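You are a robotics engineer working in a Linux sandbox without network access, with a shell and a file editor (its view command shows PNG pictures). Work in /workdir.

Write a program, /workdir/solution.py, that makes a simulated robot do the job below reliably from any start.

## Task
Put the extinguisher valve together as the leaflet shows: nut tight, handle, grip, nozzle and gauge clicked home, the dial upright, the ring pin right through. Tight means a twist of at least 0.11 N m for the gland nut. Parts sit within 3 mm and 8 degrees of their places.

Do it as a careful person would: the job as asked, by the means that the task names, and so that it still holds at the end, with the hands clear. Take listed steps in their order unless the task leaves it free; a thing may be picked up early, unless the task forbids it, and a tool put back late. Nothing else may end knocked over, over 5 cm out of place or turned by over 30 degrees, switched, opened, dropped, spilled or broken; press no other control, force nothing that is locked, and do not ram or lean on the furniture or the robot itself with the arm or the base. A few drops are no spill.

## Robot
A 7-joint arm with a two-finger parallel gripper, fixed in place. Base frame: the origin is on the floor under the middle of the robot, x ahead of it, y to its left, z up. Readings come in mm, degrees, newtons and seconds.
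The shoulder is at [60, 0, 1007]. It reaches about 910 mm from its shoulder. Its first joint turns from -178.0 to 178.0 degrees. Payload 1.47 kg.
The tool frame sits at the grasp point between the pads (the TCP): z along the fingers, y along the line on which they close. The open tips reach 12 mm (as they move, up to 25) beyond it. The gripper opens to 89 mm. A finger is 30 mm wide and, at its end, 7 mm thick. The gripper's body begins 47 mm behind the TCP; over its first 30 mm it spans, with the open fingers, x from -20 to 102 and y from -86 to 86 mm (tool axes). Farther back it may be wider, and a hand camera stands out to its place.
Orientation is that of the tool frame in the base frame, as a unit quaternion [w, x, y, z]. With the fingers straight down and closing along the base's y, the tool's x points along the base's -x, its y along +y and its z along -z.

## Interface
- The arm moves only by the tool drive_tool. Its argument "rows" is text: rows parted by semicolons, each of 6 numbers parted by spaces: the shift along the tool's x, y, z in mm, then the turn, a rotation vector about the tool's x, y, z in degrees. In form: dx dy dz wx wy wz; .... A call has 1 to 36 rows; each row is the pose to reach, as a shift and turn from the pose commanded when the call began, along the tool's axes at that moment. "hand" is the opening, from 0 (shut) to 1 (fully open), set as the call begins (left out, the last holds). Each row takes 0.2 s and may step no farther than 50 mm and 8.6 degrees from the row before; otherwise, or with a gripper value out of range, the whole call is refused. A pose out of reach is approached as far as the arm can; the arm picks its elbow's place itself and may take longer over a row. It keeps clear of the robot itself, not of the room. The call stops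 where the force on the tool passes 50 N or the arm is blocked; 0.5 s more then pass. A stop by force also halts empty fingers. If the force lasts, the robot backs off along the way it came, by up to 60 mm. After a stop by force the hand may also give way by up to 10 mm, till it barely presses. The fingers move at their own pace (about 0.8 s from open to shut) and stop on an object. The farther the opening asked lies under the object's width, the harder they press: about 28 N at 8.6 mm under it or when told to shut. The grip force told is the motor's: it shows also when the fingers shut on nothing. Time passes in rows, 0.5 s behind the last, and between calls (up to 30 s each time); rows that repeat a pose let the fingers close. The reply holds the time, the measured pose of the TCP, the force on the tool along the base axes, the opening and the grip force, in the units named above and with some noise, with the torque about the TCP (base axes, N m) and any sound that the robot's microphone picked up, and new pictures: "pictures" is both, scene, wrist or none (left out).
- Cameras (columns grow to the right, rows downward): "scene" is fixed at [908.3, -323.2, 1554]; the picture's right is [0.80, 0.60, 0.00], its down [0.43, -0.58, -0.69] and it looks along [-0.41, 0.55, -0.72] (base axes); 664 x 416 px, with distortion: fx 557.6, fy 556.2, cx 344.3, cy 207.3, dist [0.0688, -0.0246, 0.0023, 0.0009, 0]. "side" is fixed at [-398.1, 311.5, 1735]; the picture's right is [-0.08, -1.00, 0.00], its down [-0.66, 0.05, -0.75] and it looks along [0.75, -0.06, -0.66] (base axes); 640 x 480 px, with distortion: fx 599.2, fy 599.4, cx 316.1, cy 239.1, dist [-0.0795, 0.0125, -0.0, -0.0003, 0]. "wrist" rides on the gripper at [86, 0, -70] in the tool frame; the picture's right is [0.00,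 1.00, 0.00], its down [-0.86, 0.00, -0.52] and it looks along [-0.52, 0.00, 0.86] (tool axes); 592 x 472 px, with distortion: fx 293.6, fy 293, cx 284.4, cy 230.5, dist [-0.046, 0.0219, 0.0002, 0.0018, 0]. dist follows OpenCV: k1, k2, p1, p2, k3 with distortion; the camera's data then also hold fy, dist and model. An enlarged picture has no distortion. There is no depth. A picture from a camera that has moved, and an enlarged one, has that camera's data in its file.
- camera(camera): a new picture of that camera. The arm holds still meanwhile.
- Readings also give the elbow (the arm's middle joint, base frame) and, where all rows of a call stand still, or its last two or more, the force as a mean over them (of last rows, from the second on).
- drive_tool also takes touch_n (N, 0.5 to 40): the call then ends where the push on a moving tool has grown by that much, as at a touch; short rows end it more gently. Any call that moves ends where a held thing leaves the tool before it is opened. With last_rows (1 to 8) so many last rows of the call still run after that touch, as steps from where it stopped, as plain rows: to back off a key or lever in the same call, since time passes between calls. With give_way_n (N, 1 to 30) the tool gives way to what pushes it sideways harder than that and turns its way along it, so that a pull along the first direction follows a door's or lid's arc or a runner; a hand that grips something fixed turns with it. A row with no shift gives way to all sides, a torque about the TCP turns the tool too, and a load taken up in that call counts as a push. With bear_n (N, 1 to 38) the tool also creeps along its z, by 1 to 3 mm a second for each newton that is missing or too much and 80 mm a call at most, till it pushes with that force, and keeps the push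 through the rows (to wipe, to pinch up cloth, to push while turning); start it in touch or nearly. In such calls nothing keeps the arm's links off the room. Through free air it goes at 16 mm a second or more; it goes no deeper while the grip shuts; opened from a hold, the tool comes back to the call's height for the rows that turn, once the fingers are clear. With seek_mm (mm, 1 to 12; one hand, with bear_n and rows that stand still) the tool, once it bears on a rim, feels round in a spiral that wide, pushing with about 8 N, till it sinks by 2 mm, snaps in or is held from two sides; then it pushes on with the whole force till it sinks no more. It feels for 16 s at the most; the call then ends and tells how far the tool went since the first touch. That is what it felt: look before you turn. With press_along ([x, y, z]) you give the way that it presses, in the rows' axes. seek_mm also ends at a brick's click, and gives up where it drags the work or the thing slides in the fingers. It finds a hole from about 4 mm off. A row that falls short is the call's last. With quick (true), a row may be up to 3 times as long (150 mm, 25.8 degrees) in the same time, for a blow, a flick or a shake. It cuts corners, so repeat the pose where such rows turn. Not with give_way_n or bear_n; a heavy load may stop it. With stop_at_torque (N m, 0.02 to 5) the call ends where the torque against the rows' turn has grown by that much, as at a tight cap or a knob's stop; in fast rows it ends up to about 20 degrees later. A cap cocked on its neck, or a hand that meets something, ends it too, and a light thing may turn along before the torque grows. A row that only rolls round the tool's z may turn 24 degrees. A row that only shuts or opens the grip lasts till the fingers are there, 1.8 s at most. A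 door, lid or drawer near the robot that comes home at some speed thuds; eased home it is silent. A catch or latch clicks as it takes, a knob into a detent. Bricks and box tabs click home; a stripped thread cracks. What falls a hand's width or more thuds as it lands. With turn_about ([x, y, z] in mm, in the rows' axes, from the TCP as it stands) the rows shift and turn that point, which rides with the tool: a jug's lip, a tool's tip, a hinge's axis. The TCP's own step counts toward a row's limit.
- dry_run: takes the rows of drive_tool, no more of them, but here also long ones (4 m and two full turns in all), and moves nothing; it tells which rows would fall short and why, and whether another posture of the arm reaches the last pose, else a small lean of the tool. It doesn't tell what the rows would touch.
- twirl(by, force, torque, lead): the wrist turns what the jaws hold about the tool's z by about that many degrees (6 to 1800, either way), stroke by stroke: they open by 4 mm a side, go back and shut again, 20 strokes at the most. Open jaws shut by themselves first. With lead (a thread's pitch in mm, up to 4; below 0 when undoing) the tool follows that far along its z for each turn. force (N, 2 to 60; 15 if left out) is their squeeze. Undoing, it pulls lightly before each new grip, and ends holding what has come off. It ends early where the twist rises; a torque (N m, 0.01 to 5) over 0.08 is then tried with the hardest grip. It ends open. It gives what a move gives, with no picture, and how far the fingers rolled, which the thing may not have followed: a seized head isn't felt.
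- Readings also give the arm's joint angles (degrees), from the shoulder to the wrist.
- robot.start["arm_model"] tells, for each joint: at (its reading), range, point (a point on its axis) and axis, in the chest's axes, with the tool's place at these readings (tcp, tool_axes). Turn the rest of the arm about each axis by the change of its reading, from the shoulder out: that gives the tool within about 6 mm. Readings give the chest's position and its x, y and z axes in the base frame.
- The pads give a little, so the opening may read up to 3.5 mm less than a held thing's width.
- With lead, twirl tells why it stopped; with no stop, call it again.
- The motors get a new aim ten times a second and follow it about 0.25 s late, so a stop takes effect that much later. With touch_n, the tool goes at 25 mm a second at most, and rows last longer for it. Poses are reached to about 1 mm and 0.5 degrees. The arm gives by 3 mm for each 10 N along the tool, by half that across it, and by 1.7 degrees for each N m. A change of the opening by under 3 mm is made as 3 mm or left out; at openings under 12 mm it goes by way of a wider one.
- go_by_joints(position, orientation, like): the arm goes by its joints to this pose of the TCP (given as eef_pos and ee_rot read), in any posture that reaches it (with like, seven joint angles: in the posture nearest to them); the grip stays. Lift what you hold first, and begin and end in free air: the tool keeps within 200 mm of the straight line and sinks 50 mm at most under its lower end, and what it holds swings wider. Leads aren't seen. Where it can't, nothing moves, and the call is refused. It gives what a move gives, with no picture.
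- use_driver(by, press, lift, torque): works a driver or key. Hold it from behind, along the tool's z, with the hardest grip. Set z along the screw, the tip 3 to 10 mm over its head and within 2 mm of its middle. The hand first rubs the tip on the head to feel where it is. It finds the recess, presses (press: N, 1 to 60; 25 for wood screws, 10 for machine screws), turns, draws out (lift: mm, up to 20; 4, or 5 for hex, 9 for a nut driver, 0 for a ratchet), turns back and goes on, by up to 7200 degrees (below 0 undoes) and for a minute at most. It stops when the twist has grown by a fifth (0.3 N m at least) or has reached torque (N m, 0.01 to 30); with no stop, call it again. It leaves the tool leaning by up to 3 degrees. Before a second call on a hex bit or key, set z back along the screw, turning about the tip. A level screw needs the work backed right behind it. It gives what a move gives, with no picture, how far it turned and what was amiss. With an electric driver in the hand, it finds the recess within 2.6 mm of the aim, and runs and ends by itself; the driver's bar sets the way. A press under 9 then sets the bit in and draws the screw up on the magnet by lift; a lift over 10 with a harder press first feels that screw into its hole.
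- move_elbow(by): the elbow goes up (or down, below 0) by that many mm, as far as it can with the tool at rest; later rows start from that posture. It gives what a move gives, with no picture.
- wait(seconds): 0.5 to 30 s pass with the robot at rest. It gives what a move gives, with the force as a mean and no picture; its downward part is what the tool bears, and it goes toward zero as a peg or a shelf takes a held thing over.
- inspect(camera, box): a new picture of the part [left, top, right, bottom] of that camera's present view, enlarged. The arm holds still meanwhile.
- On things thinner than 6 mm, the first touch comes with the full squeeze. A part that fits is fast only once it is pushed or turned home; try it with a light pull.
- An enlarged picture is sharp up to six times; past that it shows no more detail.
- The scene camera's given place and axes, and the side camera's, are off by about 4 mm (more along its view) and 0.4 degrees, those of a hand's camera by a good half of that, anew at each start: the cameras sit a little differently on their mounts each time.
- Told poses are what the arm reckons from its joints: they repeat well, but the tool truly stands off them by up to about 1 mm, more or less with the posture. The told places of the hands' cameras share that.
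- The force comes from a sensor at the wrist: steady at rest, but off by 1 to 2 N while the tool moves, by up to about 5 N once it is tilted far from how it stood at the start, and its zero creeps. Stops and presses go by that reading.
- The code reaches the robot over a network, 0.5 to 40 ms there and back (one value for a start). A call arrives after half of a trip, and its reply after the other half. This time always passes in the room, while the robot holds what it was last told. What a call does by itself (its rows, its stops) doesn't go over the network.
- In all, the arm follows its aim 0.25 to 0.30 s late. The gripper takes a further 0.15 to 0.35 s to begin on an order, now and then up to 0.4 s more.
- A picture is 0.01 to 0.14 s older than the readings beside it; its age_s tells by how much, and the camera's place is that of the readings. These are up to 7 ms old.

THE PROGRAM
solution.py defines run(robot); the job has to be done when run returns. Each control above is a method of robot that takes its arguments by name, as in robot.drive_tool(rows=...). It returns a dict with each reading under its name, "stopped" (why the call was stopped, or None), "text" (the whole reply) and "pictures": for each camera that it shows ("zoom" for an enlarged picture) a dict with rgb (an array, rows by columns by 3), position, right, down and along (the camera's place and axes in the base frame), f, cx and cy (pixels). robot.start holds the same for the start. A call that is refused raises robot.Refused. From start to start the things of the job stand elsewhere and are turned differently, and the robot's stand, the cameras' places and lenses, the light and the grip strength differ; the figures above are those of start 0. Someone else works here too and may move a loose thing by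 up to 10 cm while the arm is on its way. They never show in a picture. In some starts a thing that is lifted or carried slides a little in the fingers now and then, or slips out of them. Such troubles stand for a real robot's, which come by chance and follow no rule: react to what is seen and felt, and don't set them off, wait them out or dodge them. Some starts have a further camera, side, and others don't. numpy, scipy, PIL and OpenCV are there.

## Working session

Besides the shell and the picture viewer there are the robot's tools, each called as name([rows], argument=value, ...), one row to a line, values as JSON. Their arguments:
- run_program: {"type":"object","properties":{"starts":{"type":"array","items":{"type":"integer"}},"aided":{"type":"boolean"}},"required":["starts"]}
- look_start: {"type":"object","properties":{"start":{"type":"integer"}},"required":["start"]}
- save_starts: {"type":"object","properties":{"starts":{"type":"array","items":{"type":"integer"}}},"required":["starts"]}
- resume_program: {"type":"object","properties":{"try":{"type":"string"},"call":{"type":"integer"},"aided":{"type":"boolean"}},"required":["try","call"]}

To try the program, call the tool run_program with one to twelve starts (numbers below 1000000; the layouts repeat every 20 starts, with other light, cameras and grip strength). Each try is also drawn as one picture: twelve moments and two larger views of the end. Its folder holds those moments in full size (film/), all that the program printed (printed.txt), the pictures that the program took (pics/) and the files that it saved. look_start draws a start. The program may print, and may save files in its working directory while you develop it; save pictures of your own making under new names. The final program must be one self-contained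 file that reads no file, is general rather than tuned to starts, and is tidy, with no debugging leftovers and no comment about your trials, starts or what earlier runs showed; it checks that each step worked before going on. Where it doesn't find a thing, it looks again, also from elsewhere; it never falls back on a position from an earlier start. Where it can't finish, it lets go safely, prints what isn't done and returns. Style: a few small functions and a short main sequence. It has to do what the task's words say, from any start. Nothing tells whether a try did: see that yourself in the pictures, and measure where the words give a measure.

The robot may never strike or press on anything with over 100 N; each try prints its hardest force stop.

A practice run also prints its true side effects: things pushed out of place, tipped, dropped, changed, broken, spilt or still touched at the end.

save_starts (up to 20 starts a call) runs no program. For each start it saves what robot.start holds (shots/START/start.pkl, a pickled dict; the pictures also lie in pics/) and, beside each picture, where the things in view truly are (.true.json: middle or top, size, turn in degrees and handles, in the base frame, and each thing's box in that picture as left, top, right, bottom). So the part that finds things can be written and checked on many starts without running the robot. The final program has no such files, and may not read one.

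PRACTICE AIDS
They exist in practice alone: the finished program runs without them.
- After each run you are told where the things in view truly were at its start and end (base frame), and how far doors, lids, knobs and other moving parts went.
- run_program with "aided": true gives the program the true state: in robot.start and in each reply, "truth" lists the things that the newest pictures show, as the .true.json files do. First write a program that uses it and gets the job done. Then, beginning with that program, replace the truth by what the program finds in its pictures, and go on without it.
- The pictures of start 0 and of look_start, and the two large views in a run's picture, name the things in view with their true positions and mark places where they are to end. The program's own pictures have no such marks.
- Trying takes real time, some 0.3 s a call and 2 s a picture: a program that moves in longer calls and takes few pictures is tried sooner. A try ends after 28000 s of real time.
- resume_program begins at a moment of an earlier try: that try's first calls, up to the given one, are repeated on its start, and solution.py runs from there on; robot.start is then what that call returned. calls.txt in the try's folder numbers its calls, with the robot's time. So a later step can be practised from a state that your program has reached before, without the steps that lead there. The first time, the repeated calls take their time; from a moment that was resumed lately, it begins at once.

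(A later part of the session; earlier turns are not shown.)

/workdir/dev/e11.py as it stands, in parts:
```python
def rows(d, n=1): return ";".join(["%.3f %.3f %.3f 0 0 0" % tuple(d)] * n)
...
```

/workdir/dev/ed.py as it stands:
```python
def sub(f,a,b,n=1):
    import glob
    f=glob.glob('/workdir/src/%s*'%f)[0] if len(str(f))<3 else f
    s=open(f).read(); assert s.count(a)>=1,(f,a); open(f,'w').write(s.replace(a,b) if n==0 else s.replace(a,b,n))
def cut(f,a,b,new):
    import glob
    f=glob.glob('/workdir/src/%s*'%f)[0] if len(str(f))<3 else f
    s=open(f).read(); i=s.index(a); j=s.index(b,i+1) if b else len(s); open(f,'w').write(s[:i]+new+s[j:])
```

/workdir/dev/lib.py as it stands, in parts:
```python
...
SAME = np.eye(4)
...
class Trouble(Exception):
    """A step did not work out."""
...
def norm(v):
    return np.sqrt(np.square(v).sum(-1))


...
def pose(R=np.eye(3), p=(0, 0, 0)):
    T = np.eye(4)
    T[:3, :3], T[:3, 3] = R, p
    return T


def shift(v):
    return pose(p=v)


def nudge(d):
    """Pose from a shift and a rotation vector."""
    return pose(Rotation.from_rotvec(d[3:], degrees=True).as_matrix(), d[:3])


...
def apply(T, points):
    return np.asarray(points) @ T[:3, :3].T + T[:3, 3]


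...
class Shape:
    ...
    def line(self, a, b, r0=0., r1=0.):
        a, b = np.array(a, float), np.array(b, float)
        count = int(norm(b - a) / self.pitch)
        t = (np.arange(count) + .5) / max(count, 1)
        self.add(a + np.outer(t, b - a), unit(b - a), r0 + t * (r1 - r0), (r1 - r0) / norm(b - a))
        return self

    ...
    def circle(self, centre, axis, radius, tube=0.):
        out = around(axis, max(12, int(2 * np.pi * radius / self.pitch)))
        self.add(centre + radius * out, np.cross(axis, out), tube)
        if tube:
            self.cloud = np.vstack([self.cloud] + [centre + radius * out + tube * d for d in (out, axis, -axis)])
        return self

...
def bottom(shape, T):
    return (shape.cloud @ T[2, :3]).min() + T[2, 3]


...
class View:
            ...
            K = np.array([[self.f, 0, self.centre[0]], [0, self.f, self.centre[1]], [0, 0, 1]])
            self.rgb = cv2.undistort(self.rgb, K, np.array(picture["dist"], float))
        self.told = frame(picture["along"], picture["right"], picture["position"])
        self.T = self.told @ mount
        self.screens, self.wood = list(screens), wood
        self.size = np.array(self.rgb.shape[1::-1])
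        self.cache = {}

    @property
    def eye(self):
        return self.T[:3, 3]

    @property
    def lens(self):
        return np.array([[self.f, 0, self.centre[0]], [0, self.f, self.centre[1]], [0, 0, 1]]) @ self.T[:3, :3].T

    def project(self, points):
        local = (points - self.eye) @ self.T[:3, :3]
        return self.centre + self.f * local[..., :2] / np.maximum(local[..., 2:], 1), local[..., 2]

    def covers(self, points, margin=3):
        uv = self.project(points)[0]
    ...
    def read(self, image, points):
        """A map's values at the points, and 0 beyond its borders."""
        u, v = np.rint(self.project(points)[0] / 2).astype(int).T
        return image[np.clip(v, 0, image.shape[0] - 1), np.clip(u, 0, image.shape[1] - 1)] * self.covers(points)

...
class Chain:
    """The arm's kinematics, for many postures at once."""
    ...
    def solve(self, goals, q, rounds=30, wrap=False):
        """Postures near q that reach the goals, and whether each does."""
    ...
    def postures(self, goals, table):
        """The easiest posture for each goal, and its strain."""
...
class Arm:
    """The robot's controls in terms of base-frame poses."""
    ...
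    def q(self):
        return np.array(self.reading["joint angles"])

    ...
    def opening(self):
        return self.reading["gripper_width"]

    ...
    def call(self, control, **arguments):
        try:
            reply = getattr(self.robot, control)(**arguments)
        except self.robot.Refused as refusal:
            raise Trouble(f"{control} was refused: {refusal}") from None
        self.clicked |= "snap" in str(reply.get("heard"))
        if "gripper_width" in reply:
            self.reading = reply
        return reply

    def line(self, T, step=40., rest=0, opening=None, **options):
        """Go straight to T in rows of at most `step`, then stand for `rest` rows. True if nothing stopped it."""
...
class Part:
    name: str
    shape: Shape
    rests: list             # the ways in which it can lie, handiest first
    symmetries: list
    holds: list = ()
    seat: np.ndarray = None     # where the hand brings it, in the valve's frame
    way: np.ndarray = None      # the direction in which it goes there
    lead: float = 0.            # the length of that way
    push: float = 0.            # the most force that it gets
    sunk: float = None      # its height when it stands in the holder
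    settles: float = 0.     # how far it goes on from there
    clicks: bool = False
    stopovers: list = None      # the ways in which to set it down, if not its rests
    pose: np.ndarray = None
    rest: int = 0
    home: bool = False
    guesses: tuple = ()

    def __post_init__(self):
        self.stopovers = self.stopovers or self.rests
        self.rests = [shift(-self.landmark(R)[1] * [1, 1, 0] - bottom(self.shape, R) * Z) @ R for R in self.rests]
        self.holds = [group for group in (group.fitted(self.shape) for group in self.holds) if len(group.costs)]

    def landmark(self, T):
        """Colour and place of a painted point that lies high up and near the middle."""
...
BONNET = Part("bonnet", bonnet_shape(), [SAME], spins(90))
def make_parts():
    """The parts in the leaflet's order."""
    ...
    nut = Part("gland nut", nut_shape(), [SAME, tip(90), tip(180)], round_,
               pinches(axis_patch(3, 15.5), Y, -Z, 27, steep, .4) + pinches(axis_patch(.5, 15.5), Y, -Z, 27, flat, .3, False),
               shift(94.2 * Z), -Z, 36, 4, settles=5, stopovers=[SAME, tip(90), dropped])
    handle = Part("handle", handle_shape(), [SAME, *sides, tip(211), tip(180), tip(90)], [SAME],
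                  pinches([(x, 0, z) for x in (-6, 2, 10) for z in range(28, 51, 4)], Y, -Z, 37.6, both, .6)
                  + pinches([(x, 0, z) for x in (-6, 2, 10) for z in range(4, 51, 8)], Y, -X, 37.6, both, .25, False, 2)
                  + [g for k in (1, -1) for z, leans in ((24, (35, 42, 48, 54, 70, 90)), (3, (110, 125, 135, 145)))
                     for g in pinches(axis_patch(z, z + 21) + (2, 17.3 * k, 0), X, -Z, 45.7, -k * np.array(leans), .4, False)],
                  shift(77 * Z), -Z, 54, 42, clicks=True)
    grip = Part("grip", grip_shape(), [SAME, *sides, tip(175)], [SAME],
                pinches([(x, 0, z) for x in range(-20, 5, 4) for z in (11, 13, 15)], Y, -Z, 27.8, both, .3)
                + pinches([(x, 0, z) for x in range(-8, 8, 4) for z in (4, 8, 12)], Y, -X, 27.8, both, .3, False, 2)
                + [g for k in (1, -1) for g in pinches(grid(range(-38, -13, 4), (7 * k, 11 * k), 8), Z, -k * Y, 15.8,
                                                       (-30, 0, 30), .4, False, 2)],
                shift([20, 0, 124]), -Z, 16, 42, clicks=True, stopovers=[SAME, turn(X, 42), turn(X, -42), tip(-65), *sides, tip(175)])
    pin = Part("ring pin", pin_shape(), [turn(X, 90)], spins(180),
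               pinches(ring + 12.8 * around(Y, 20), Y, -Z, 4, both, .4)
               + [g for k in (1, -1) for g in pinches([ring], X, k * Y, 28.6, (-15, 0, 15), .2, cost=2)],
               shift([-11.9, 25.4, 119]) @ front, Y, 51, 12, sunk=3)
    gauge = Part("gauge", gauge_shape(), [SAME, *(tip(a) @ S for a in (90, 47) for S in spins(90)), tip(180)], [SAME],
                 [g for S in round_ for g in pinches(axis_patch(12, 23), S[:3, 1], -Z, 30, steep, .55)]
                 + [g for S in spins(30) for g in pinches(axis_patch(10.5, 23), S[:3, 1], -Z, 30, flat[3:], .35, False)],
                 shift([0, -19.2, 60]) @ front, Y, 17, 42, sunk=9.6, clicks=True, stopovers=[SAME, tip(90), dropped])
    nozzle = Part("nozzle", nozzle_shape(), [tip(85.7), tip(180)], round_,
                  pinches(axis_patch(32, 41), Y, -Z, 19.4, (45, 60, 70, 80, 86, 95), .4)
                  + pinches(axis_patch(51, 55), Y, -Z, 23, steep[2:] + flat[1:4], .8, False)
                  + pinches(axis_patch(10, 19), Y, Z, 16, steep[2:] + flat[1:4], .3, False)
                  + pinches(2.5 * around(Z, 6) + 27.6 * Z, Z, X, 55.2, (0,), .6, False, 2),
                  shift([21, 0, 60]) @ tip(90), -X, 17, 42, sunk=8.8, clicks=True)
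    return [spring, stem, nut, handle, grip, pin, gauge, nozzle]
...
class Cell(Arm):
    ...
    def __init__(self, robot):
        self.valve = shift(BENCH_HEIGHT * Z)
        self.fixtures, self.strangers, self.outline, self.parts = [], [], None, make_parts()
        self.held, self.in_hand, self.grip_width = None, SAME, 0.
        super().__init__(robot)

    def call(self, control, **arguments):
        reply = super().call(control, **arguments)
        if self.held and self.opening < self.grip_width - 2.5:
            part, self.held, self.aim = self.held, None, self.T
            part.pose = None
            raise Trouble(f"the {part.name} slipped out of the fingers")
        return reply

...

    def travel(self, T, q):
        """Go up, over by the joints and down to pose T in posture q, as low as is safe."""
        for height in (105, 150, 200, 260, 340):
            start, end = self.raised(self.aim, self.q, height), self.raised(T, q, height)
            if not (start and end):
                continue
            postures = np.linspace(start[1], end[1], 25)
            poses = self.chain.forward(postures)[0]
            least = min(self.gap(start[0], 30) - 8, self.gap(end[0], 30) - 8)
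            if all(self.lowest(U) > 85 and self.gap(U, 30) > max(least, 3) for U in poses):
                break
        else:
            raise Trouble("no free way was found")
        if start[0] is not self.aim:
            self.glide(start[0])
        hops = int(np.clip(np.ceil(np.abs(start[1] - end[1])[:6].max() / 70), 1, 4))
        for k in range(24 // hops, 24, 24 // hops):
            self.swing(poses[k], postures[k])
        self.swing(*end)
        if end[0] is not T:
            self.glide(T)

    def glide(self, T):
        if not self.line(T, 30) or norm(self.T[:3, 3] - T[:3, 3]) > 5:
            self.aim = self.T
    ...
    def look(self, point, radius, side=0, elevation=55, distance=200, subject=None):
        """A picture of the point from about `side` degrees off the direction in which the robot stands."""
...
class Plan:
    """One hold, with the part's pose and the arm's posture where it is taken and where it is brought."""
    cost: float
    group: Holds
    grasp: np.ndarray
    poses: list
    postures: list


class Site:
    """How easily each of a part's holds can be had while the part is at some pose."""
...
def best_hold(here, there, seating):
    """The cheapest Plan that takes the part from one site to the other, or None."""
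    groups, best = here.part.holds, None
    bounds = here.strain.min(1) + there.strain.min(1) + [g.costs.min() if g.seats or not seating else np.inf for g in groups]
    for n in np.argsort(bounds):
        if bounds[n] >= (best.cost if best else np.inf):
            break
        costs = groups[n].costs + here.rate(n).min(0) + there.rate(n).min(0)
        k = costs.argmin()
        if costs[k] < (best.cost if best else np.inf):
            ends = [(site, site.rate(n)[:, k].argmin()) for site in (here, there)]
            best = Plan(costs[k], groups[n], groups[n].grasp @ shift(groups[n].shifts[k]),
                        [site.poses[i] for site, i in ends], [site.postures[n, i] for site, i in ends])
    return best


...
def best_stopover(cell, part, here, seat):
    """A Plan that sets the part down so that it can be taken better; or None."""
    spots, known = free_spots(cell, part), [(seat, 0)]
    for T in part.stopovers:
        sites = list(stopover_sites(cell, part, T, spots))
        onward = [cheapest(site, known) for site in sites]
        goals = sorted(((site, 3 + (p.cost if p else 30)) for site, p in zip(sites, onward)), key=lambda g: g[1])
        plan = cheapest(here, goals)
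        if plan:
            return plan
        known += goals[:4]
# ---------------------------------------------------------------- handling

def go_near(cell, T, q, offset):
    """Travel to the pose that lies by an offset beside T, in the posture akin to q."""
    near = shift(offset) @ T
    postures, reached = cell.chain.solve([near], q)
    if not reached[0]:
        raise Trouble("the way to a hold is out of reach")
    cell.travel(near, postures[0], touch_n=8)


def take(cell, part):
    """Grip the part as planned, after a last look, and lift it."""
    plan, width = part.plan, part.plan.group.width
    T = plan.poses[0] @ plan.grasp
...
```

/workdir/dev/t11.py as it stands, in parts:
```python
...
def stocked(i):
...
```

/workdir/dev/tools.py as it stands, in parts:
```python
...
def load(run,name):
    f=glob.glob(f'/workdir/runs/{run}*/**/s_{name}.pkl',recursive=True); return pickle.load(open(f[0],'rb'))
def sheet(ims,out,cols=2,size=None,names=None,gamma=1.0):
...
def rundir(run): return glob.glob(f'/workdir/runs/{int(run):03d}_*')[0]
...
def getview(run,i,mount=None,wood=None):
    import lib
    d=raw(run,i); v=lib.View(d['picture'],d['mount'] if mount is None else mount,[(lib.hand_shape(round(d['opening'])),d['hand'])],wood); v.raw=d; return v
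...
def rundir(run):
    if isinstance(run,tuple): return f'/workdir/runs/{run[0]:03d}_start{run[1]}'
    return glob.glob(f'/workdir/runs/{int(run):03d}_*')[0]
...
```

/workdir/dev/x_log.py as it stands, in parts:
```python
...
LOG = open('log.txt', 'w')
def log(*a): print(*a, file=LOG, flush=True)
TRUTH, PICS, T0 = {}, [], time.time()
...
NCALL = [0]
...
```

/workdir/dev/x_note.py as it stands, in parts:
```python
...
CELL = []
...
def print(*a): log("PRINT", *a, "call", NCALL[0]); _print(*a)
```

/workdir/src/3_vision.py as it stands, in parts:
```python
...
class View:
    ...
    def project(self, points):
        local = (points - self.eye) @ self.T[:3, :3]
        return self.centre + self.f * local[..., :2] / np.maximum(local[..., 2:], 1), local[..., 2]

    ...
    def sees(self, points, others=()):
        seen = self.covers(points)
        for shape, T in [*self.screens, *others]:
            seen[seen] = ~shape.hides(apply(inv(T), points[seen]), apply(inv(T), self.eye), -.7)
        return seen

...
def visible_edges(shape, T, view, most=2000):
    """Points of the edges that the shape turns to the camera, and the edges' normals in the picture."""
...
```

```bash
cd /workdir && dev/py - <<'E'
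from ed import *
s=open('src/7_find.py').read().rstrip()+"\n\n\n"; open('src/7_find.py','w').write(s)
s=open('src/8_plan.py').read().lstrip("\n"); open('src/8_plan.py','w').write(s)
cut(6,"        if self.held and self.opening","        return reply",'''        if self.held and self.opening < 1.5:
            part, self.held, self.aim = self.held, None, self.T
            part.pose = None
            raise Trouble(f"the {part.name} slipped out of the fingers")
''')
sub(6,'''    def travel(self, T, q):
        """Go up, over by the joints and down to pose T in posture q, as low as is safe."""
''','''    def travel(self, T, q, **guard):
        """Go up, over by the joints and down to pose T in posture q, as low as is safe."""
        self.aim = self.T
''')
sub(6,"""            self.glide(T)

    def glide(self, T):
        if not self.line(T, 30) or""","""            self.glide(T, **guard)

    def glide(self, T, **guard):
        if not self.line(T, 30, **guard) or""")
sub(6,"""    @property
    def table(self):""","""    @property
    def carried(self):
        return self.T @ self.in_hand

    @property
    def table(self):""")
sub(6,"self.held, self.in_hand, self.grip_width = None, SAME, 0.","self.held, self.in_hand = None, SAME")
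sub(5,"    push: float = 0.            # the most force that it gets\n","    touch: float = 8.           # the force at which it counts as caught on that way\n")
sub(5,"    home: bool = False\n","    plan: object = None\n    placed: bool = False\n    home: bool = False\n")
sub(5,"-Z, 54, 42, clicks","-Z, 54, clicks");sub(5,"-Z, 16, 42, clicks","-Z, 16, clicks");sub(5,"Y, 51, 12, sunk","Y, 51, 6, sunk")
sub(5,"Y, 17, 42, sunk","Y, 17, sunk");sub(5,"-X, 17, 42, sunk","-X, 17, sunk")
sub(8,"""    postures: list
""","""    postures: list
    seating: bool
""")
sub(8,"[site.postures[n, i] for site, i in ends])","[site.postures[n, i] for site, i in ends], seating)")
cut(8,"        known += goals[:4]",None,'''        known += goals[:4]


def choose_plan(cell, part):
    """Straight to the seat if that is handy, else by way of the bench. A dial has to be read from above first."""
    here, seat = Site(cell, part, part.pose), Site(cell, part, cell.valve @ part.seat)
    plans = [best_hold(here, seat, True)] if part.name != "gauge" or part.pose[2, 2] > .9 else [None]
    if not plans[0] or plans[0].cost > 9:
        plans.append(best_stopover(cell, part, here, seat))
    if not any(plans):
        raise Trouble(f"no hold on the {part.name} was found")
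    return min(filter(None, plans), key=lambda p: p.cost)


''')
sub('dev/x_log.py',"def log(*a): print(*a, file=LOG, flush=True)","def log(*a): LOG.write(' '.join(map(str, a)) + '\\n'); LOG.flush()")
open('dev/x_note.py','a').write('''_run = run
def run(robot):
    import traceback, resource
    try: _run(robot)
    except Exception: log("CRASH", traceback.format_exc()[-900:])
    log("END calls", NCALL[0], "real %d s" % (time.time() - T0), "cpu %d s" % time.process_time(), "rss", resource.getrusage(0).ru_maxrss // 1000, "home", "".join("01"[p.home] for p in CELL[0].parts))
''')
E
cat > dev/mock.py <<'E'
"""Kinematic mock: runs the job's flow offline with vision replaced by the stocked poses."""
import sys, time, traceback, builtins
from t11 import *
import lib
class Mock(FakeRobot):
    def __init__(s, i):
        super().__init__(i); s.chain = Chain(s.start); s.q = np.array(s.start["joint angles"]); s.w = 89.; s.cell = None; s.n = 0; s.short = 0
        s.Tc = pose(Rotation.from_quat(np.roll(s.start["ee_rot"], -1)).as_matrix(), s.start["eef_pos"]); s.worst = (99, "")
    def reply(s, **k):
        s.n += 1
        return dict({"eef_pos": s.Tc[:3, 3], "ee_rot": np.roll(Rotation.from_matrix(s.Tc[:3, :3]).as_quat(), 1), "joint angles": s.q, "gripper_width": s.w, "force": [0, 0, 0], "stopped": None}, **k)
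    def drive_tool(s, rows, hand=None, **o):
        R = np.array([[float(v) for v in r.split()] for r in rows.split(";")]); d = np.diff(np.vstack([np.zeros(6), R]), axis=0)
        assert len(R) <= 36 and norm(d[:, :3]).max() <= 50 and norm(d[:, 3:]).max() <= 8.6
        s.Tc = s.Tc @ nudge(R[-1]); q, ok = s.chain.solve([s.Tc], s.q); s.q = q[0]
        if not ok[0]: s.short += 1; print("   out of reach", [f.name for f in traceback.extract_stack()[-7:-3]])
        if hand is not None:
            caller = [f.name for f in traceback.extract_stack()]
            s.w = hand * 89 if hand > 0 or "take" not in caller else [p for p in s.cell.parts if not p.home][0].plan.group.width
        clicks = "press" in [f.name for f in traceback.extract_stack()] and (not s.cell.held or not TIPS)
        return s.reply(heard="snap" if clicks else None)
    def go_by_joints(s, position, orientation, like):
        s.Tc = pose(Rotation.from_quat(np.roll(orientation, -1)).as_matrix(), position); s.q = np.array(like); return s.reply()
    def twirl(s, **k): return s.reply(stopped="torque")
TIPS = "tips" in sys.argv
lib.note = lambda *a: None
lib.find_valve = lambda cell: None
lib.take_stock = lambda cell, side: None
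lib.fit = lambda shape, T, *a, **k: (T, .9)
lib.matched = lambda shape, T, *a, **k: (T, .9)
lib.Arm.picture = lambda self, p, r: None
def locate(cell, part):
    if part.name == "grip" and part.plan: pass
    part.pose = shift(max(0, cell.table - bottom(part.shape, part.pose)) * Z) @ part.pose if bottom(part.shape, part.pose) > cell.table - .5 or 1 else part.pose
    if part.plan: part.pose = shift((cell.table - bottom(part.shape, part.pose)) * Z) @ part.pose
    for side in (-50, 50): cell.look(apply(part.pose, part.shape.middle), 40, side, 52, 190 + part.shape.radius, part)
lib.locate = locate
for i in [int(a) for a in sys.argv[1:] if a.isdigit()]:
    cell = stocked(i); robot = cell.robot = Mock(i); robot.cell = cell; lib.Cell = lambda r: cell; t = time.time()
    try: lib.run(robot)
    except Exception: print(traceback.format_exc()[-700:])
    print(i, "".join("01"[p.home] for p in cell.parts), robot.n, "calls %ds" % (time.time() - t), flush=True)
E
bash dev/build.sh dev/x_log.py dev/x_note.py; (dev/py dev/mock.py 0 1 2 3 4 5 6 7 8 9 tips > v/a.txt 2>&1 &  dev/py dev/mock.py 10 11 12 13 14 15 16 17 18 19 tips > v/b.txt 2>&1; wait); cat v/a.txt v/b.txt | cut -c1-200 | head -80
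```

```text
0 11111111 259 calls 12s
1 11111111 257 calls 11s
2 11111111 259 calls 12s
3 11111111 303 calls 29s
4 11111111 257 calls 13s
5 11111111 253 calls 13s
6 11111111 254 calls 13s
7 11111111 271 calls 25s
8 11111111 252 calls 14s
9 11111111 277 calls 17s
10 11111111 253 calls 11s
11 11111111 253 calls 11s
12 11111111 293 calls 34s
13 11111111 322 calls 44s
14 11111111 255 calls 12s
15 11111111 271 calls 25s
16 11111111 276 calls 17s
17 11111111 270 calls 25s
18 11111111 245 calls 14s
19 11111111 263 calls 13s
```

run_program(starts=[2,5,0], aided=true)

```text
start 2: the program ran to its end; ended at 1071 s after 607 calls; force stops 0; side effects: none; picture: runs/023_start2/film.png
truly, at the start (base frame, mm): valve spring middle [642.0, 187.0, 762.0], turned 7.0 degrees; valve stem middle [606.0, 221.0, 772.0], turned -73.0 degrees; ring pin middle [702.0, 92.0, 791.0], turned -62.0 degrees; gland nut middle [533.0, -40.0, 758.0], turned 146.0 degrees; carrying handle middle [516.0, 294.0, 769.0], turned -173.0 degrees; squeeze grip middle [363.0, 154.0, 758.0], turned 158.0 degrees; pressure gauge middle [683.0, -148.0, 762.0], turned -45.0 degrees; nozzle middle [719.0, -86.0, 759.0], turned -79.0 degrees; valve parts holder middle [661.0, 36.0, 762.0], turned -62.0 degrees
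truly, at the end (base frame, mm): valve spring middle [546.0, 142.0, 826.0], turned 4.0 degrees; valve stem middle [546.0, 142.0, 851.0], turned -72.0 degrees; ring pin middle [529.0, 142.0, 870.0], turned 137.0 degrees; gland nut middle [546.0, 143.0, 848.0], turned -162.0 degrees; carrying handle middle [523.0, 166.0, 855.0], turned -45.0 degrees; squeeze grip middle [525.0, 164.0, 882.0], turned -45.0 degrees; pressure gauge middle [523.0, 120.0, 811.0], turned -45.0 degrees; nozzle middle [580.0, 107.0, 814.0], turned 84.0 degrees; valve parts holder middle [661.0, 37.0, 763.0], turned -62.0 degrees
the ring pin slipped out of the fingers; trying again
the ring pin is no longer where it was; trying again
the ring pin is no longer where it was; trying again
the ring pin is not in its place; trying again

start 5: the program ran to its end; ended at 511 s after 296 calls; force stops 0; side effects: none; picture: runs/023_start5/film.png
truly, at the start (base frame, mm): valve spring middle [503.0, 62.0, 762.0], turned -178.0 degrees; valve stem middle [346.0, 274.0, 772.0], turned 18.0 degrees; ring pin middle [608.0, 216.0, 791.0], turned -43.0 degrees; gland nut middle [440.0, 176.0, 758.0], turned -122.0 degrees; carrying handle middle [390.0, 413.0, 769.0], turned -70.0 degrees; squeeze grip middle [270.0, 338.0, 758.0], turned -94.0 degrees; pressure gauge middle [725.0, 114.0, 762.0], turned 67.0 degrees; nozzle middle [673.0, 57.0, 759.0], turned -98.0 degrees; leaflet middle [717.0, 399.0, 883.0], turned -52.0 degrees
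truly, at the end (base frame, mm): valve spring middle [476.0, 284.0, 826.0], turned 31.0 degrees; valve stem middle [614.0, 202.0, 775.0], turned 15.0 degrees; ring pin middle [609.0, 216.0, 791.0], turned -43.0 degrees; gland nut middle [440.0, 176.0, 758.0], turned -122.0 degrees; carrying handle middle [390.0, 413.0, 769.0], turned -70.0 degrees; squeeze grip middle [270.0, 338.0, 758.0], turned -94.0 degrees; pressure gauge middle [725.0, 114.0, 762.0], turned 67.0 degrees; nozzle middle [673.0, 57.0, 759.0], turned -98.0 degrees; leaflet middle [717.0, 399.0, 883.0], turned -52.0 degrees
the stem is not in its place; trying again
no hold on the stem was found; trying again
Stopped: the stem was not found. Not done: stem, gland nut, handle, grip, ring pin, gauge, nozzle.

start 0: the program ran to its end; ended at 461 s after 273 calls; force stops 0; side effects: none; picture: runs/023_start0/film.png
truly, at the start (base frame, mm): valve spring middle [662.0, 330.0, 762.0], turned 8.0 degrees; valve stem middle [870.0, 199.0, 772.0], turned 142.0 degrees; ring pin middle [718.0, 150.0, 791.0], turned -41.0 degrees; gland nut middle [506.0, 187.0, 758.0], turned 143.0 degrees; carrying handle middle [553.0, 392.0, 769.0], turned -157.0 degrees; squeeze grip middle [395.0, 352.0, 758.0], turned -130.0 degrees; pressure gauge middle [745.0, 228.0, 762.0], turned 174.0 degrees; nozzle middle [722.0, 63.0, 786.0], turned 138.0 degrees
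truly, at the end (base frame, mm): valve spring middle [616.0, 285.0, 826.0], turned -55.0 degrees; valve stem middle [841.0, 191.0, 757.0], turned 102.0 degrees; ring pin middle [718.0, 150.0, 791.0], turned -41.0 degrees; gland nut middle [506.0, 187.0, 758.0], turned 143.0 degrees; carrying handle middle [553.0, 392.0, 769.0], turned -157.0 degrees; squeeze grip middle [395.0, 352.0, 758.0], turned -130.0 degrees; pressure gauge middle [745.0, 228.0, 762.0], turned 174.0 degrees; nozzle middle [722.0, 63.0, 786.0], turned 138.0 degrees
the stem did not go in; trying again
Stopped: the stem was not found. Not done: stem, gland nut, handle, grip, ring pin, gauge, nozzle.
```

```bash
cd /workdir; cat > dev/show.sh <<'E'
#!/bin/bash
# show.sh RUN [START] : the notes of a run
for d in /workdir/runs/$(printf %03d $1)_start${2:-*}; do echo "== $(basename $d)"; grep -v '^    [0-9]\|^CHECK' $d/log.txt | cut -c1-${W:-170} | sed 's/  */ /g'; done
E
cat > dev/calls.sh <<'E'
#!/bin/bash
# calls.sh RUN START FROM TO
awk -v a=$3 -v b=$4 '/^    [0-9]/{n=$1} n>=a&&n<=b' /workdir/runs/$(printf %03d $1)_start$2/log.txt | grep -v '^CHECK' | sed 's/ r=[0-9]*//; s/  */ /g; s/the force on the tool changed.*/TOUCH/' | cut -c1-${W:-170}
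E
chmod +x dev/*.sh; dev/show.sh 23
```

```text
== 023_start0
PLAN spring rest 0 SEAT 0.6 w 14 tilts [0, 0] at [-0. 64. 12.] call 45
 pregrasp spring p19 0.90 moved [ 1. -0.2 0. ] turn [ 0. -0. 0.] err [-0.2 0.2 0.1] tilt 0/0
 inhand spring p20 0.70 moved [0.2 0.9 0.2] turn [-0. 6.7 -0. ] err [-0.1 -1.6 0.3] tilt 0/7
 host p20 0.00 moved [ 0.4 0.2 -0. ] turn [-0. -0. -0.]
 left 3.9 call 62
 left -5.9 call 64
 final spring p21 0.65 moved [-0.5 -1.2 0. ] turn [ 0.4 0.4 -0. ] err [-0. -0.2 -0.3] tilt 0/1
PLAN stem rest 0 SEAT 2.1 w 8 tilts [38, 37] at [240. 118. 22.] call 75
 pregrasp stem p24 0.96 moved [ 0.4 -0.1 -0. ] turn [0. 0. 0.] err [-0.1 -0.4 -0.4] tilt 0/0
 inhand stem p25 0.83 moved [-0.4 0.1 1.6] turn [ 0. -9.7 -0. ] err [ 0.7 -0.9 -1.6] tilt 0/10
 host p25 0.00 moved [0.3 0.4 0.1] turn [ 0. -0. -0.]
 left 2.8 call 92
 left 2.8 call 94
 left 2.4 call 96
 inhand stem p26 0.83 moved [-0.3 0.1 -0. ] turn [ 0. -0.6 0. ] err [ 1.1 -0.2 -2. ] tilt 9/0
 host p26 0.00 moved [0.2 0.4 0.1] turn [ 0. -0. -0.]
 left 2.5 call 101
 left 2.6 call 103
 left 2.5 call 105
PRINT the stem did not go in; trying again call 106
 inhand stem p27 0.81 moved [-0.3 -0.5 -0.1] turn [-0. 0.1 -0. ] err [-0.1 -0.9 -1.5] tilt 9/0
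PRINT Stopped: the stem was not found. Not done: stem, gland nut, handle, grip, ring pin, gauge, nozzle. call 271
END calls 273 real 423 s cpu 97 s rss 224 home 10000000
== 023_start2
PLAN spring rest 0 SEAT 0.4 w 14 tilts [0, 0] at [ 36. 100. 11.] call 48
 pregrasp spring p19 0.92 moved [-0.1 -0.4 0. ] turn [ 0. 0. -0.] err [0. 1.5 0.3] tilt 0/0
 inhand spring p20 0.62 moved [ 0.2 0.4 -0.3] turn [ 0.1 -0.3 0. ] err [0.3 0.8 0.1] tilt 0/0
 host p20 0.00 moved [-0.7 0.4 0.1] turn [-0. -0. -0.]
 left -5.3 call 64
 final spring p21 0.65 moved [-0.3 -0.4 0.3] turn [ 0.3 -0.2 -0. ] err [ 0.4 1.4 -0.5] tilt 0/0
PLAN stem rest 0 SEAT 0.6 w 8 tilts [0, 0] at [-13. 98. 22.] call 75
 pregrasp stem p24 0.98 moved [-1.1 0.3 0. ] turn [-0. 0. -0.] err [ 0.6 1.5 -0. ] tilt 0/0
 inhand stem p25 0.86 moved [-0.1 -0.1 -0.2] turn [ 0.1 0.9 -0. ] err [0.6 1. 0.8] tilt 0/1
 host p25 0.00 moved [-0.6 0.3 0.1] turn [-0. -0. 0.]
 left 0.2 call 91
 final stem p27 0.96 moved [ 0.3 -0.1 -0.5] turn [-0.1 -0.2 -0. ] err [-0.2 1.1 0.2] tilt 0/0
PLAN gland nut rest 0 SEAT 2.2 w 27 tilts [0, 0] at [ 119. -138. 7.] call 104
 pregrasp nut p30 0.93 moved [ 0.1 0.5 -0.1] turn [ 0. 0. -0.] err [0.5 1.3 0.4] tilt 0/0
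 inhand nut p31 0.84 moved [-0. 3. -2.] turn [0. 0.8 0. ] err [ 0.3 -2. -1.7] tilt 0/1
 host p31 0.00 moved [-0.5 0.2 -0.1] turn [-0. -0. -0.]
 left 7.3 call 120
 left 1.8 call 122
 final nut p33 0.89 moved [-0.3 0.4 -0.1] turn [ 0.1 -0.1 -0. ] err [-0.3 1.4 0.6] tilt 0/0
PLAN handle rest 1 STOPOVER 4.2 w 45.7 tilts [54, 35] at [-130. 85. 19.] call 140
 pregrasp handle p36 0.82 moved [-0.2 0.6 -0.1] turn [ 0. -0.4 0. ] err [0.9 1.3 0.1] tilt 90/90
 inhand handle p37 0.75 moved [-0.3 -0.3 -0.6] turn [0.6 0. 0. ] err [0.4 1. 0.8] tilt 1/1
PLAN handle rest 0 SEAT 0.4 w 37.6 tilts [0, 0] at [-179. 57. 27.] call 165
 pregrasp handle p40 0.76 moved [ 0. 0.4 -0.1] turn [0. 0. 0.1] err [-0.5 2.1 -0.3] tilt 0/0
 inhand handle p41 0.73 moved [-3.1 0.2 -2.1] turn [ 0.1 -0.3 -0.2] err [ 1.2 -0.6 1.4] tilt 0/0
 host p41 0.00 moved [-0. 0.2 -0. ] turn [-0. -0. -0.]
 left 11.2 call 183
 left 0.4 call 185
 pressed -1.0 clicked call 193
 final handle p43 0.70 moved [-0.2 -0.2 1.5] turn [-0. 0. 0.2] err [-0.9 1.9 -0.8] tilt 0/0
PLAN grip rest 0 SEAT 3.6 w 27.8 tilts [0, 0] at [-137. -121. 6.] call 206
 pregrasp grip p46 0.93 moved [0. 0.1 0. ] turn [ 0. -0. -0.] err [-0.2 0.7 1.4] tilt 0/1
 inhand grip p47 0.91 moved [-0.5 -0.4 0.9] turn [-0.1 0.6 0.3] err [0.1 0.8 0.8] tilt 1/1
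 host p47 0.00 moved [-0.2 0.5 -0. ] turn [-0. 0. 0.]
 left 0.7 call 222
 pressed -1.2 clicked call 228
 final grip p49 0.83 moved [-0.9 -0.1 -0.8] turn [ 0.9 -0. -0.5] err [-0.2 1.7 0.6] tilt 0/1
PLAN ring pin rest 0 SEAT 2.5 w 4 tilts [14, 89] at [146. 75. 40.] call 241
 pregrasp pin p52 0.65 moved [0.1 0.4 0. ] turn [0. 0. 0.] err [-0.5 1.2 0.4] tilt 4/1
PRINT the ring pin slipped out of the fingers; trying again call 251
 final pin p54 0.11 moved [ 0.4 -0.7 0.1] turn [ 0.2 0.3 -0.3] err [154.3 90. -78.4] tilt 8/90
PLAN ring pin rest 0 SEAT 2.5 w 4 tilts [15, 89] at [145. 74. 40.] call 343
 pregrasp pin p95 0.33 moved [-0.1 -0.3 0. ] turn [ 0. -0. -0.1] err [-1.8 3.6 0.9] tilt 8/0
PRINT the ring pin is no longer where it was; trying again call 349
PLAN ring pin rest 0 SEAT 2.6 w 4 tilts [16, 89] at [144. 75. 41.] call 357
 pregrasp pin p98 0.29 moved [-0. -0.4 0. ] turn [-0. 0. 0.] err [-1.1 3.3 0.2] tilt 8/1
PRINT the ring pin is no longer where it was; trying again call 363
PLAN ring pin rest 0 SEAT 2.5 w 4 tilts [15, 89] at [144. 76. 40.] call 396
 pregrasp pin p113 0.78 moved [-0. 0.3 -0. ] turn [-0. 0. -0.1] err [-1.6 1.7 0.5] tilt 8/1
 inhand pin p114 0.93 moved [-0.1 0. -0.4] turn [ 0.5 -0.1 0. ] err [ 4.6 -4.1 0.9] tilt 90/89
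 host p114 0.00 moved [-0.2 -0.1 -0. ] turn [-0. -0. 0.]
 left 39.1 call 415
 left 4.0 call 417
 left 0.0 call 419
 final pin p116 0.98 moved [ 0.3 -4.5 -0.6] turn [-1. -0.2 1. ] err [-1. -0. 1.3] tilt 92/91
 tips at 0.5 call 433
PRINT the ring pin is not in its place; trying again call 436
 final pin p118 0.94 moved [ 0.4 0.1 -0.2] turn [-1.1 -0.4 -2.8] err [-0.4 0.4 0.9] tilt 93/91
PLAN gauge rest 0 SEAT 2.5 w 30 tilts [14, 77] at [ 302. -107. 11.] call 476
 pregrasp gauge p133 0.97 moved [-0.5 -0.7 0.2] turn [-0. -0. -0.] err [1. 1.1 0.5] tilt 0/1
 inhand gauge p134 0.84 moved [-0.3 -1.5 -0.7] turn [-0.1 0.2 -0. ] err [1. 0.8 1.7] tilt 89/90
 host p134 0.00 moved [-0.1 -0. -0. ] turn [-0. 0. -0.]
 left 0.3 call 494
 pressed -2.5 clicked call 502
 final gauge p136 0.87 moved [ 0.1 -0.3 0.2] turn [0.3 0.1 0.4] err [-0.6 1. 0.5] tilt 90/90
PLAN nozzle rest 0 SEAT 3.0 w 19.4 tilts [15, 20] at [284. -38. 8.] call 553
 pregrasp nozzle p153 0.81 moved [-0.5 -0.6 -0. ] turn [ 0.1 -0. 0. ] err [0.4 1.1 0.5] tilt 86/86
 inhand nozzle p154 0.67 moved [-0.4 0. -0.1] turn [-0. 0.1 0. ] err [-0.3 -0.3 1.1] tilt 90/90
 host p154 0.00 moved [ 0. 0.1 -0. ] turn [ 0. -0. -0.]
 left 5.7 call 571
 left -2.6 call 573
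 pressed -3.1 call 577
 tips at 2.2 call 586
 final nozzle p156 0.52 moved [ 0.5 -0.1 0.5] turn [-1.6 -1.8 -0. ] err [-0.2 0.6 3.3] tilt 83/92
END calls 607 real 935 s cpu 130 s rss 203 home 11111111
== 023_start5
PLAN spring rest 0 SEAT 0.4 w 14 tilts [0, 0] at [ 177. -137. 12.] call 47
 pregrasp spring p19 0.95 moved [ 0.1 -0.3 -0. ] turn [-0. 0. 0.] err [ 0. -0.7 1. ] tilt 0/0
 inhand spring p20 0.70 moved [-0.5 0.1 -0.3] turn [-0. -0.8 0. ] err [-0.3 -0.2 1.5] tilt 0/1
 host p20 0.00 moved [ 0.2 -0.3 0. ] turn [ 0. -0. 0.]
 left -4.7 call 62
 final spring p21 0.64 moved [ 0.6 -0.3 0.1] turn [-0.2 -0.6 -0. ] err [ 0.1 -0.1 0.3] tilt 0/1
PLAN stem rest 0 SEAT 0.6 w 8 tilts [0, 0] at [ -85. -100. 22.] call 73
 pregrasp stem p24 0.98 moved [ 0.5 0.2 -0. ] turn [ 0. -0. -0.] err [-0. -0.1 0.4] tilt 0/0
 inhand stem p25 0.79 moved [-8.3 2.3 -4.1] turn [ 0. 6.9 -0. ] err [ 8.6 -2.5 4.6] tilt 0/7
 host p25 0.00 moved [ 0.1 0.1 -0. ] turn [ 0. -0. 0.]
 left 15.6 call 89
 left 7.3 call 91
 left -0.6 call 93
 final stem p27 0.41 moved [-0.3 -0.2 4. ] turn [-0.2 0.2 0. ] err [156.6 39.6 -79.6] tilt 98/0
PRINT the stem is not in its place; trying again call 99
 final stem p29 0.36 moved [ 0.1 -0.1 -0.1] turn [ 0. -0.3 0. ] err [156.2 39.4 -75.5] tilt 98/0
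PRINT no hold on the stem was found; trying again call 136
PRINT Stopped: the stem was not found. Not done: stem, gland nut, handle, grip, ring pin, gauge, nozzle. call 293
END calls 296 real 468 s cpu 139 s rss 222 home 10000000
```

```bash
cd /workdir && cat >> dev/tools.py <<'E'
def notes(run): return pickle.load(open(rundir(run)+'/notes.pkl','rb'))
_P=[]
def parts():
    import lib
    if not _P: _P.extend(lib.make_parts())
    return _P
def things_of(n):
    import lib
    return [(parts()[k].shape if isinstance(k,int) else lib.BONNET.shape if k=='BONNET' else getattr(lib,k),U) for k,U in n['things']]
def crop(view,shape,poses,size=400,gamma=.7,margin=1.25):
    import lib
    cols=[(0,255,0),(255,0,255),(0,255,255)]
    uv=view.project(lib.apply(poses[0],shape.cloud))[0];c=(uv.min(0)+uv.max(0))/2;h=max((uv.max(0)-uv.min(0)).max()/2*margin,40);k=size/2/h
    im=cv2.warpAffine(view.rgb,np.array([[k,0,size/2-k*c[0]],[0,k,size/2-k*c[1]]]),(size,size),flags=cv2.INTER_CUBIC);im=(255*(im/255.)**gamma).astype(np.uint8)
    for T,col in zip(poses,cols):
        p,_=lib.visible_edges(shape,T,view);p=p[view.sees(p)]
        for u,v in (view.project(p)[0]-c)*k+size/2: cv2.circle(im,(int(round(u)),int(round(v))),1,col,-1)
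    return im
E
dev/py - <<'E'
from tools import *
ims=[];names=[]
for r,p in (((23,0),20),((23,0),25),((23,5),25),((23,2),31),((23,2),41),((23,2),114),((23,2),154),((23,2),134)):
    n=[n for n in notes(r) if n['pic']==p][0];v=getview(r,p,None,n['wood'])
    ims.append(crop(v,parts()[n['part']].shape,[n['before'],n['T']],390));names.append(f'{r[1]}:{p}')
sheet(ims,'v/a.png',4,None,names)
E
```

```text
(no output)
```

View /workdir/v/a.png

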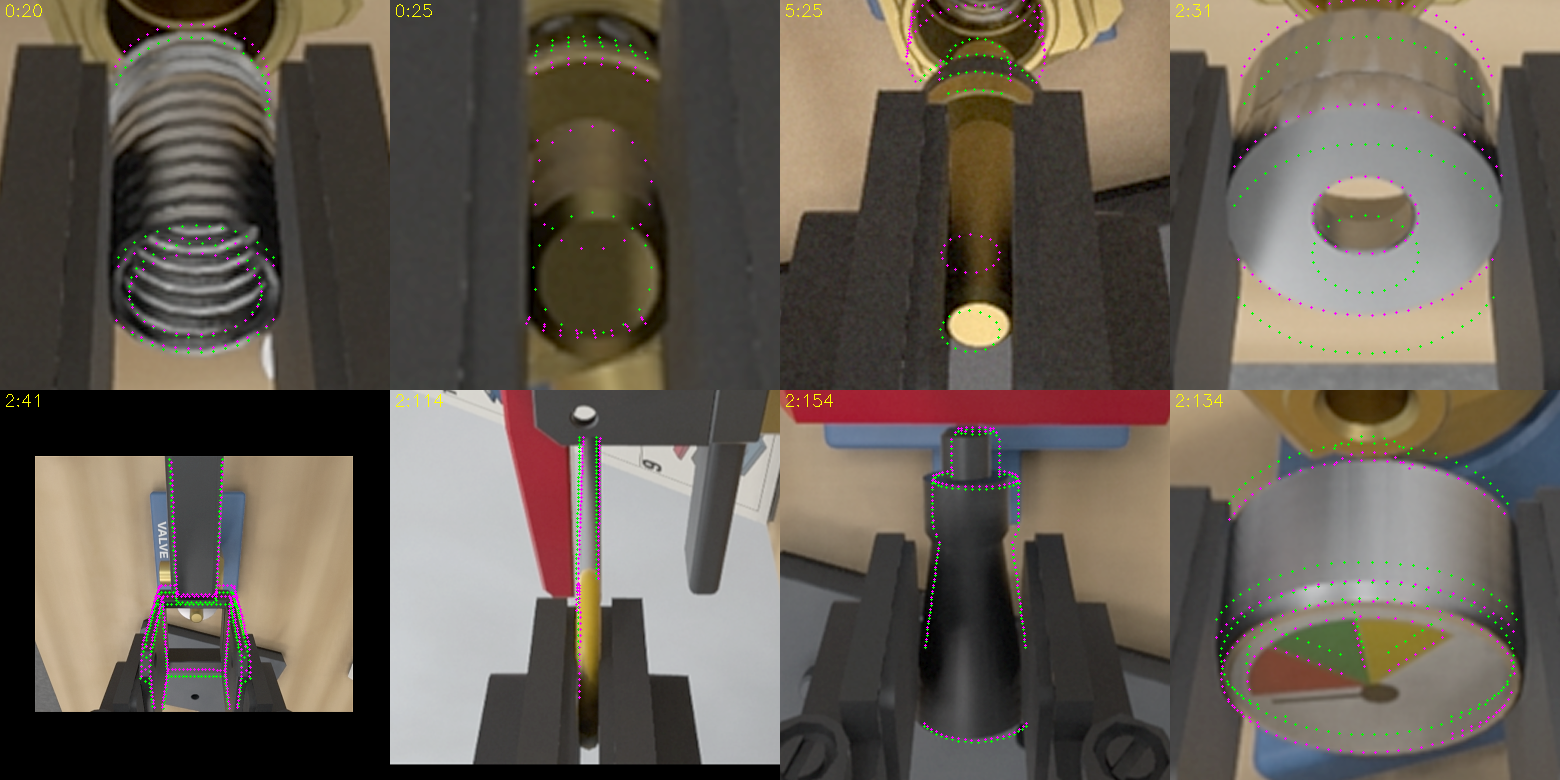

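```bash
cd /workdir && dev/calls.sh 23 2 568 600; dev/py - <<'E'
from tools import *
from lib import *
ims=[];names=[]
r=(23,2);n=notes(r)[-1]
for p in (155,156):
    v=getview(r,p,None,n['wood']);ims.append(crop(v,parts()[7].shape,[n['before'],n['T']],390,margin=1.8));names.append(p)
def best(r,c,first,k):
    out=[]
    for p in range(first,len(glob.glob(rundir(r)+'/v_*'))):
        v=getview(r,p)
        if v.sees(np.array([c],float))[0]: out.append((v.f/norm(v.eye-c),p))
    for _,p in sorted(out)[::-1][:k]:
        v=getview(r,p);ims.append(crop(v,parts()[1].shape,[shift(np.array(c)-22*Z)],390,margin=1.8)[...]);names.append(f'{r[1]}:{p}')
best((23,0),[841,191,757],28,3);best((23,5),[614,202,775],28,3)
sheet(ims,'v/a.png',4,None,names)
E
```

```text
 568 [picture 154]
 inhand nozzle p154 0.67 moved [-0.4 0. -0.1] turn [-0. 0.1 0. ] err [-0.3 -0.3 1.1] tilt 90/90
 host p154 0.00 moved [ 0. 0.1 -0. ] turn [ 0. -0. -0.]
 569 [drive] t=1002.3 [78.97 -0.25 82.52] w 21.1 F [0.35 0.21 0.9 ] 
 570 [drive] t=1003.3 [78.12 0.18 81.32] w 21.1 F [0.42 0. 0.8 ] 
 571 [drive] t=1005.2 [66.88 0.08 82.72] w 20.8 F [7.56 1.36 0. ] 
 left 5.7 call 571
 572 [drive] t=1022.0 [58.53 1.47 84.52] w 19.5 F [8.11 0.28 0.91] [('the tool went since the first touch', [-5.0, 7.0, 1.9])]
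 573 [drive] t=1022.9 [58.6 1.54 84.32] w 19.5 F [ 4.25 -4.09 2.6 ] 
 left -2.6 call 573
 574 [drive] t=1024.1 [58.46 1.26 84.62] w 19.5 F [ 8.25 -0.82 -0.98] 
 575 [drive] t=1025.2 [58.25 1.33 85.32] w 19.5 F [10.63 -0.42 0.23] 
 576 [drive] t=1026.3 [57.82 1.18 86.02] w 19.5 F [13.31 0.24 -0.1 ] 
 577 [drive] t=1027.1 [57.75 1.11 86.02] w 19.5 F [ 7.01 -3.02 1.2 ] 
 pressed -3.1 call 577
 578 [drive] t=1028.8 [52.09 3.5 85.72] w 27.9 F [0.42 0.14 1. ] 
 579 [drive] t=1030.2 [ 65.31 2.48 123.72] w 27.9 F [0.42 0.14 0.9 ] 
 580 [drive] t=1031.3 [ 65.38 2.55 123.12] w 8.4 F [0.51 0.2 0.92] 
 581 [drive] t=1032.2 [ 65.38 2.69 133.92] w 8.4 F [ 0.5 -0.07 1. ] 
 582 [go_by] t=1033.2 [119.2 -0.35 133.82] w 8.4 F [0.49 0.07 1. ] 
 583 [drive] t=1036.0 [119.2 0.64 78.52] w 8.4 F [0.57 0.14 1.1 ] 
 584 [drive] t=1036.9 [119.27 0.71 78.92] w 8.4 F [0.52 0.08 1.04] 
 585 [drive] t=1037.9 [118.71 -0.14 79.22] w 8.4 F [0.49 0.07 0.9 ] 
 586 [drive] t=1040.0 [100.89 -0.47 78.52] w 8.4 F [ 3.89 -0.34 0.1 ] 
 tips at 2.2 call 586
 587 [drive] t=1041.2 [100.47 -1.46 79.02] w 8.4 F [ 7.01 1.05 -0.37] 
 588 [drive] t=1042.3 [100.26 -1.82 79.22] w 8.4 F [10.23 0.93 -0.56] 
 589 [drive] t=1043.5 [100.12 -1.96 79.52] w 8.4 F [12.44 0.52 -1.31] 
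 590 [drive] t=1044.6 [99.97 -2.24 79.72] w 8.4 F [14.85 0.77 -0.58] 
 591 [drive] t=1045.8 [99.62 -2.74 79.92] w 8.4 F [18.55 0.86 -0.66] 
 592 [drive] t=1046.9 [99.48 -3.02 80.02] w 8.4 F [21.27 1.21 -0.81] 
 593 [drive] t=1048.1 [99.48 -3.3 80.22] w 8.4 F [23.98 1.8 -1.7 ] 
 594 [drive] t=1049.2 [99.34 -3.44 80.42] w 8.4 F [26.79 0.71 -1.36] 
 595 [drive] t=1050.4 [98.14 -3.8 79.12] w 8.4 F [28.37 1.1 -2.44] snap 
 596 [drive] t=1051.1 [98.92 -3.16 79.12] w 8.4 F [1.98 0.85 0.5 ] 
 597 [drive] t=1052.1 [113.41 -3.62 79.12] w 8.4 F [0.56 0.28 0.8 ] 
 598 [drive] t=1053.8 [112.99 -3.2 178.02] w 8.4 F [0.57 0.14 0.4 ] 
 599 [go_by] t=1057.1 [ 37.91 17.46 222.92] w 8.4 F [0.71 0.28 0.7 ] 
 600 [go_by] t=1060.4 [ 18.69 -94.31 179.52] w 8.4 F [0.56 0.43 0.7 ] 
```

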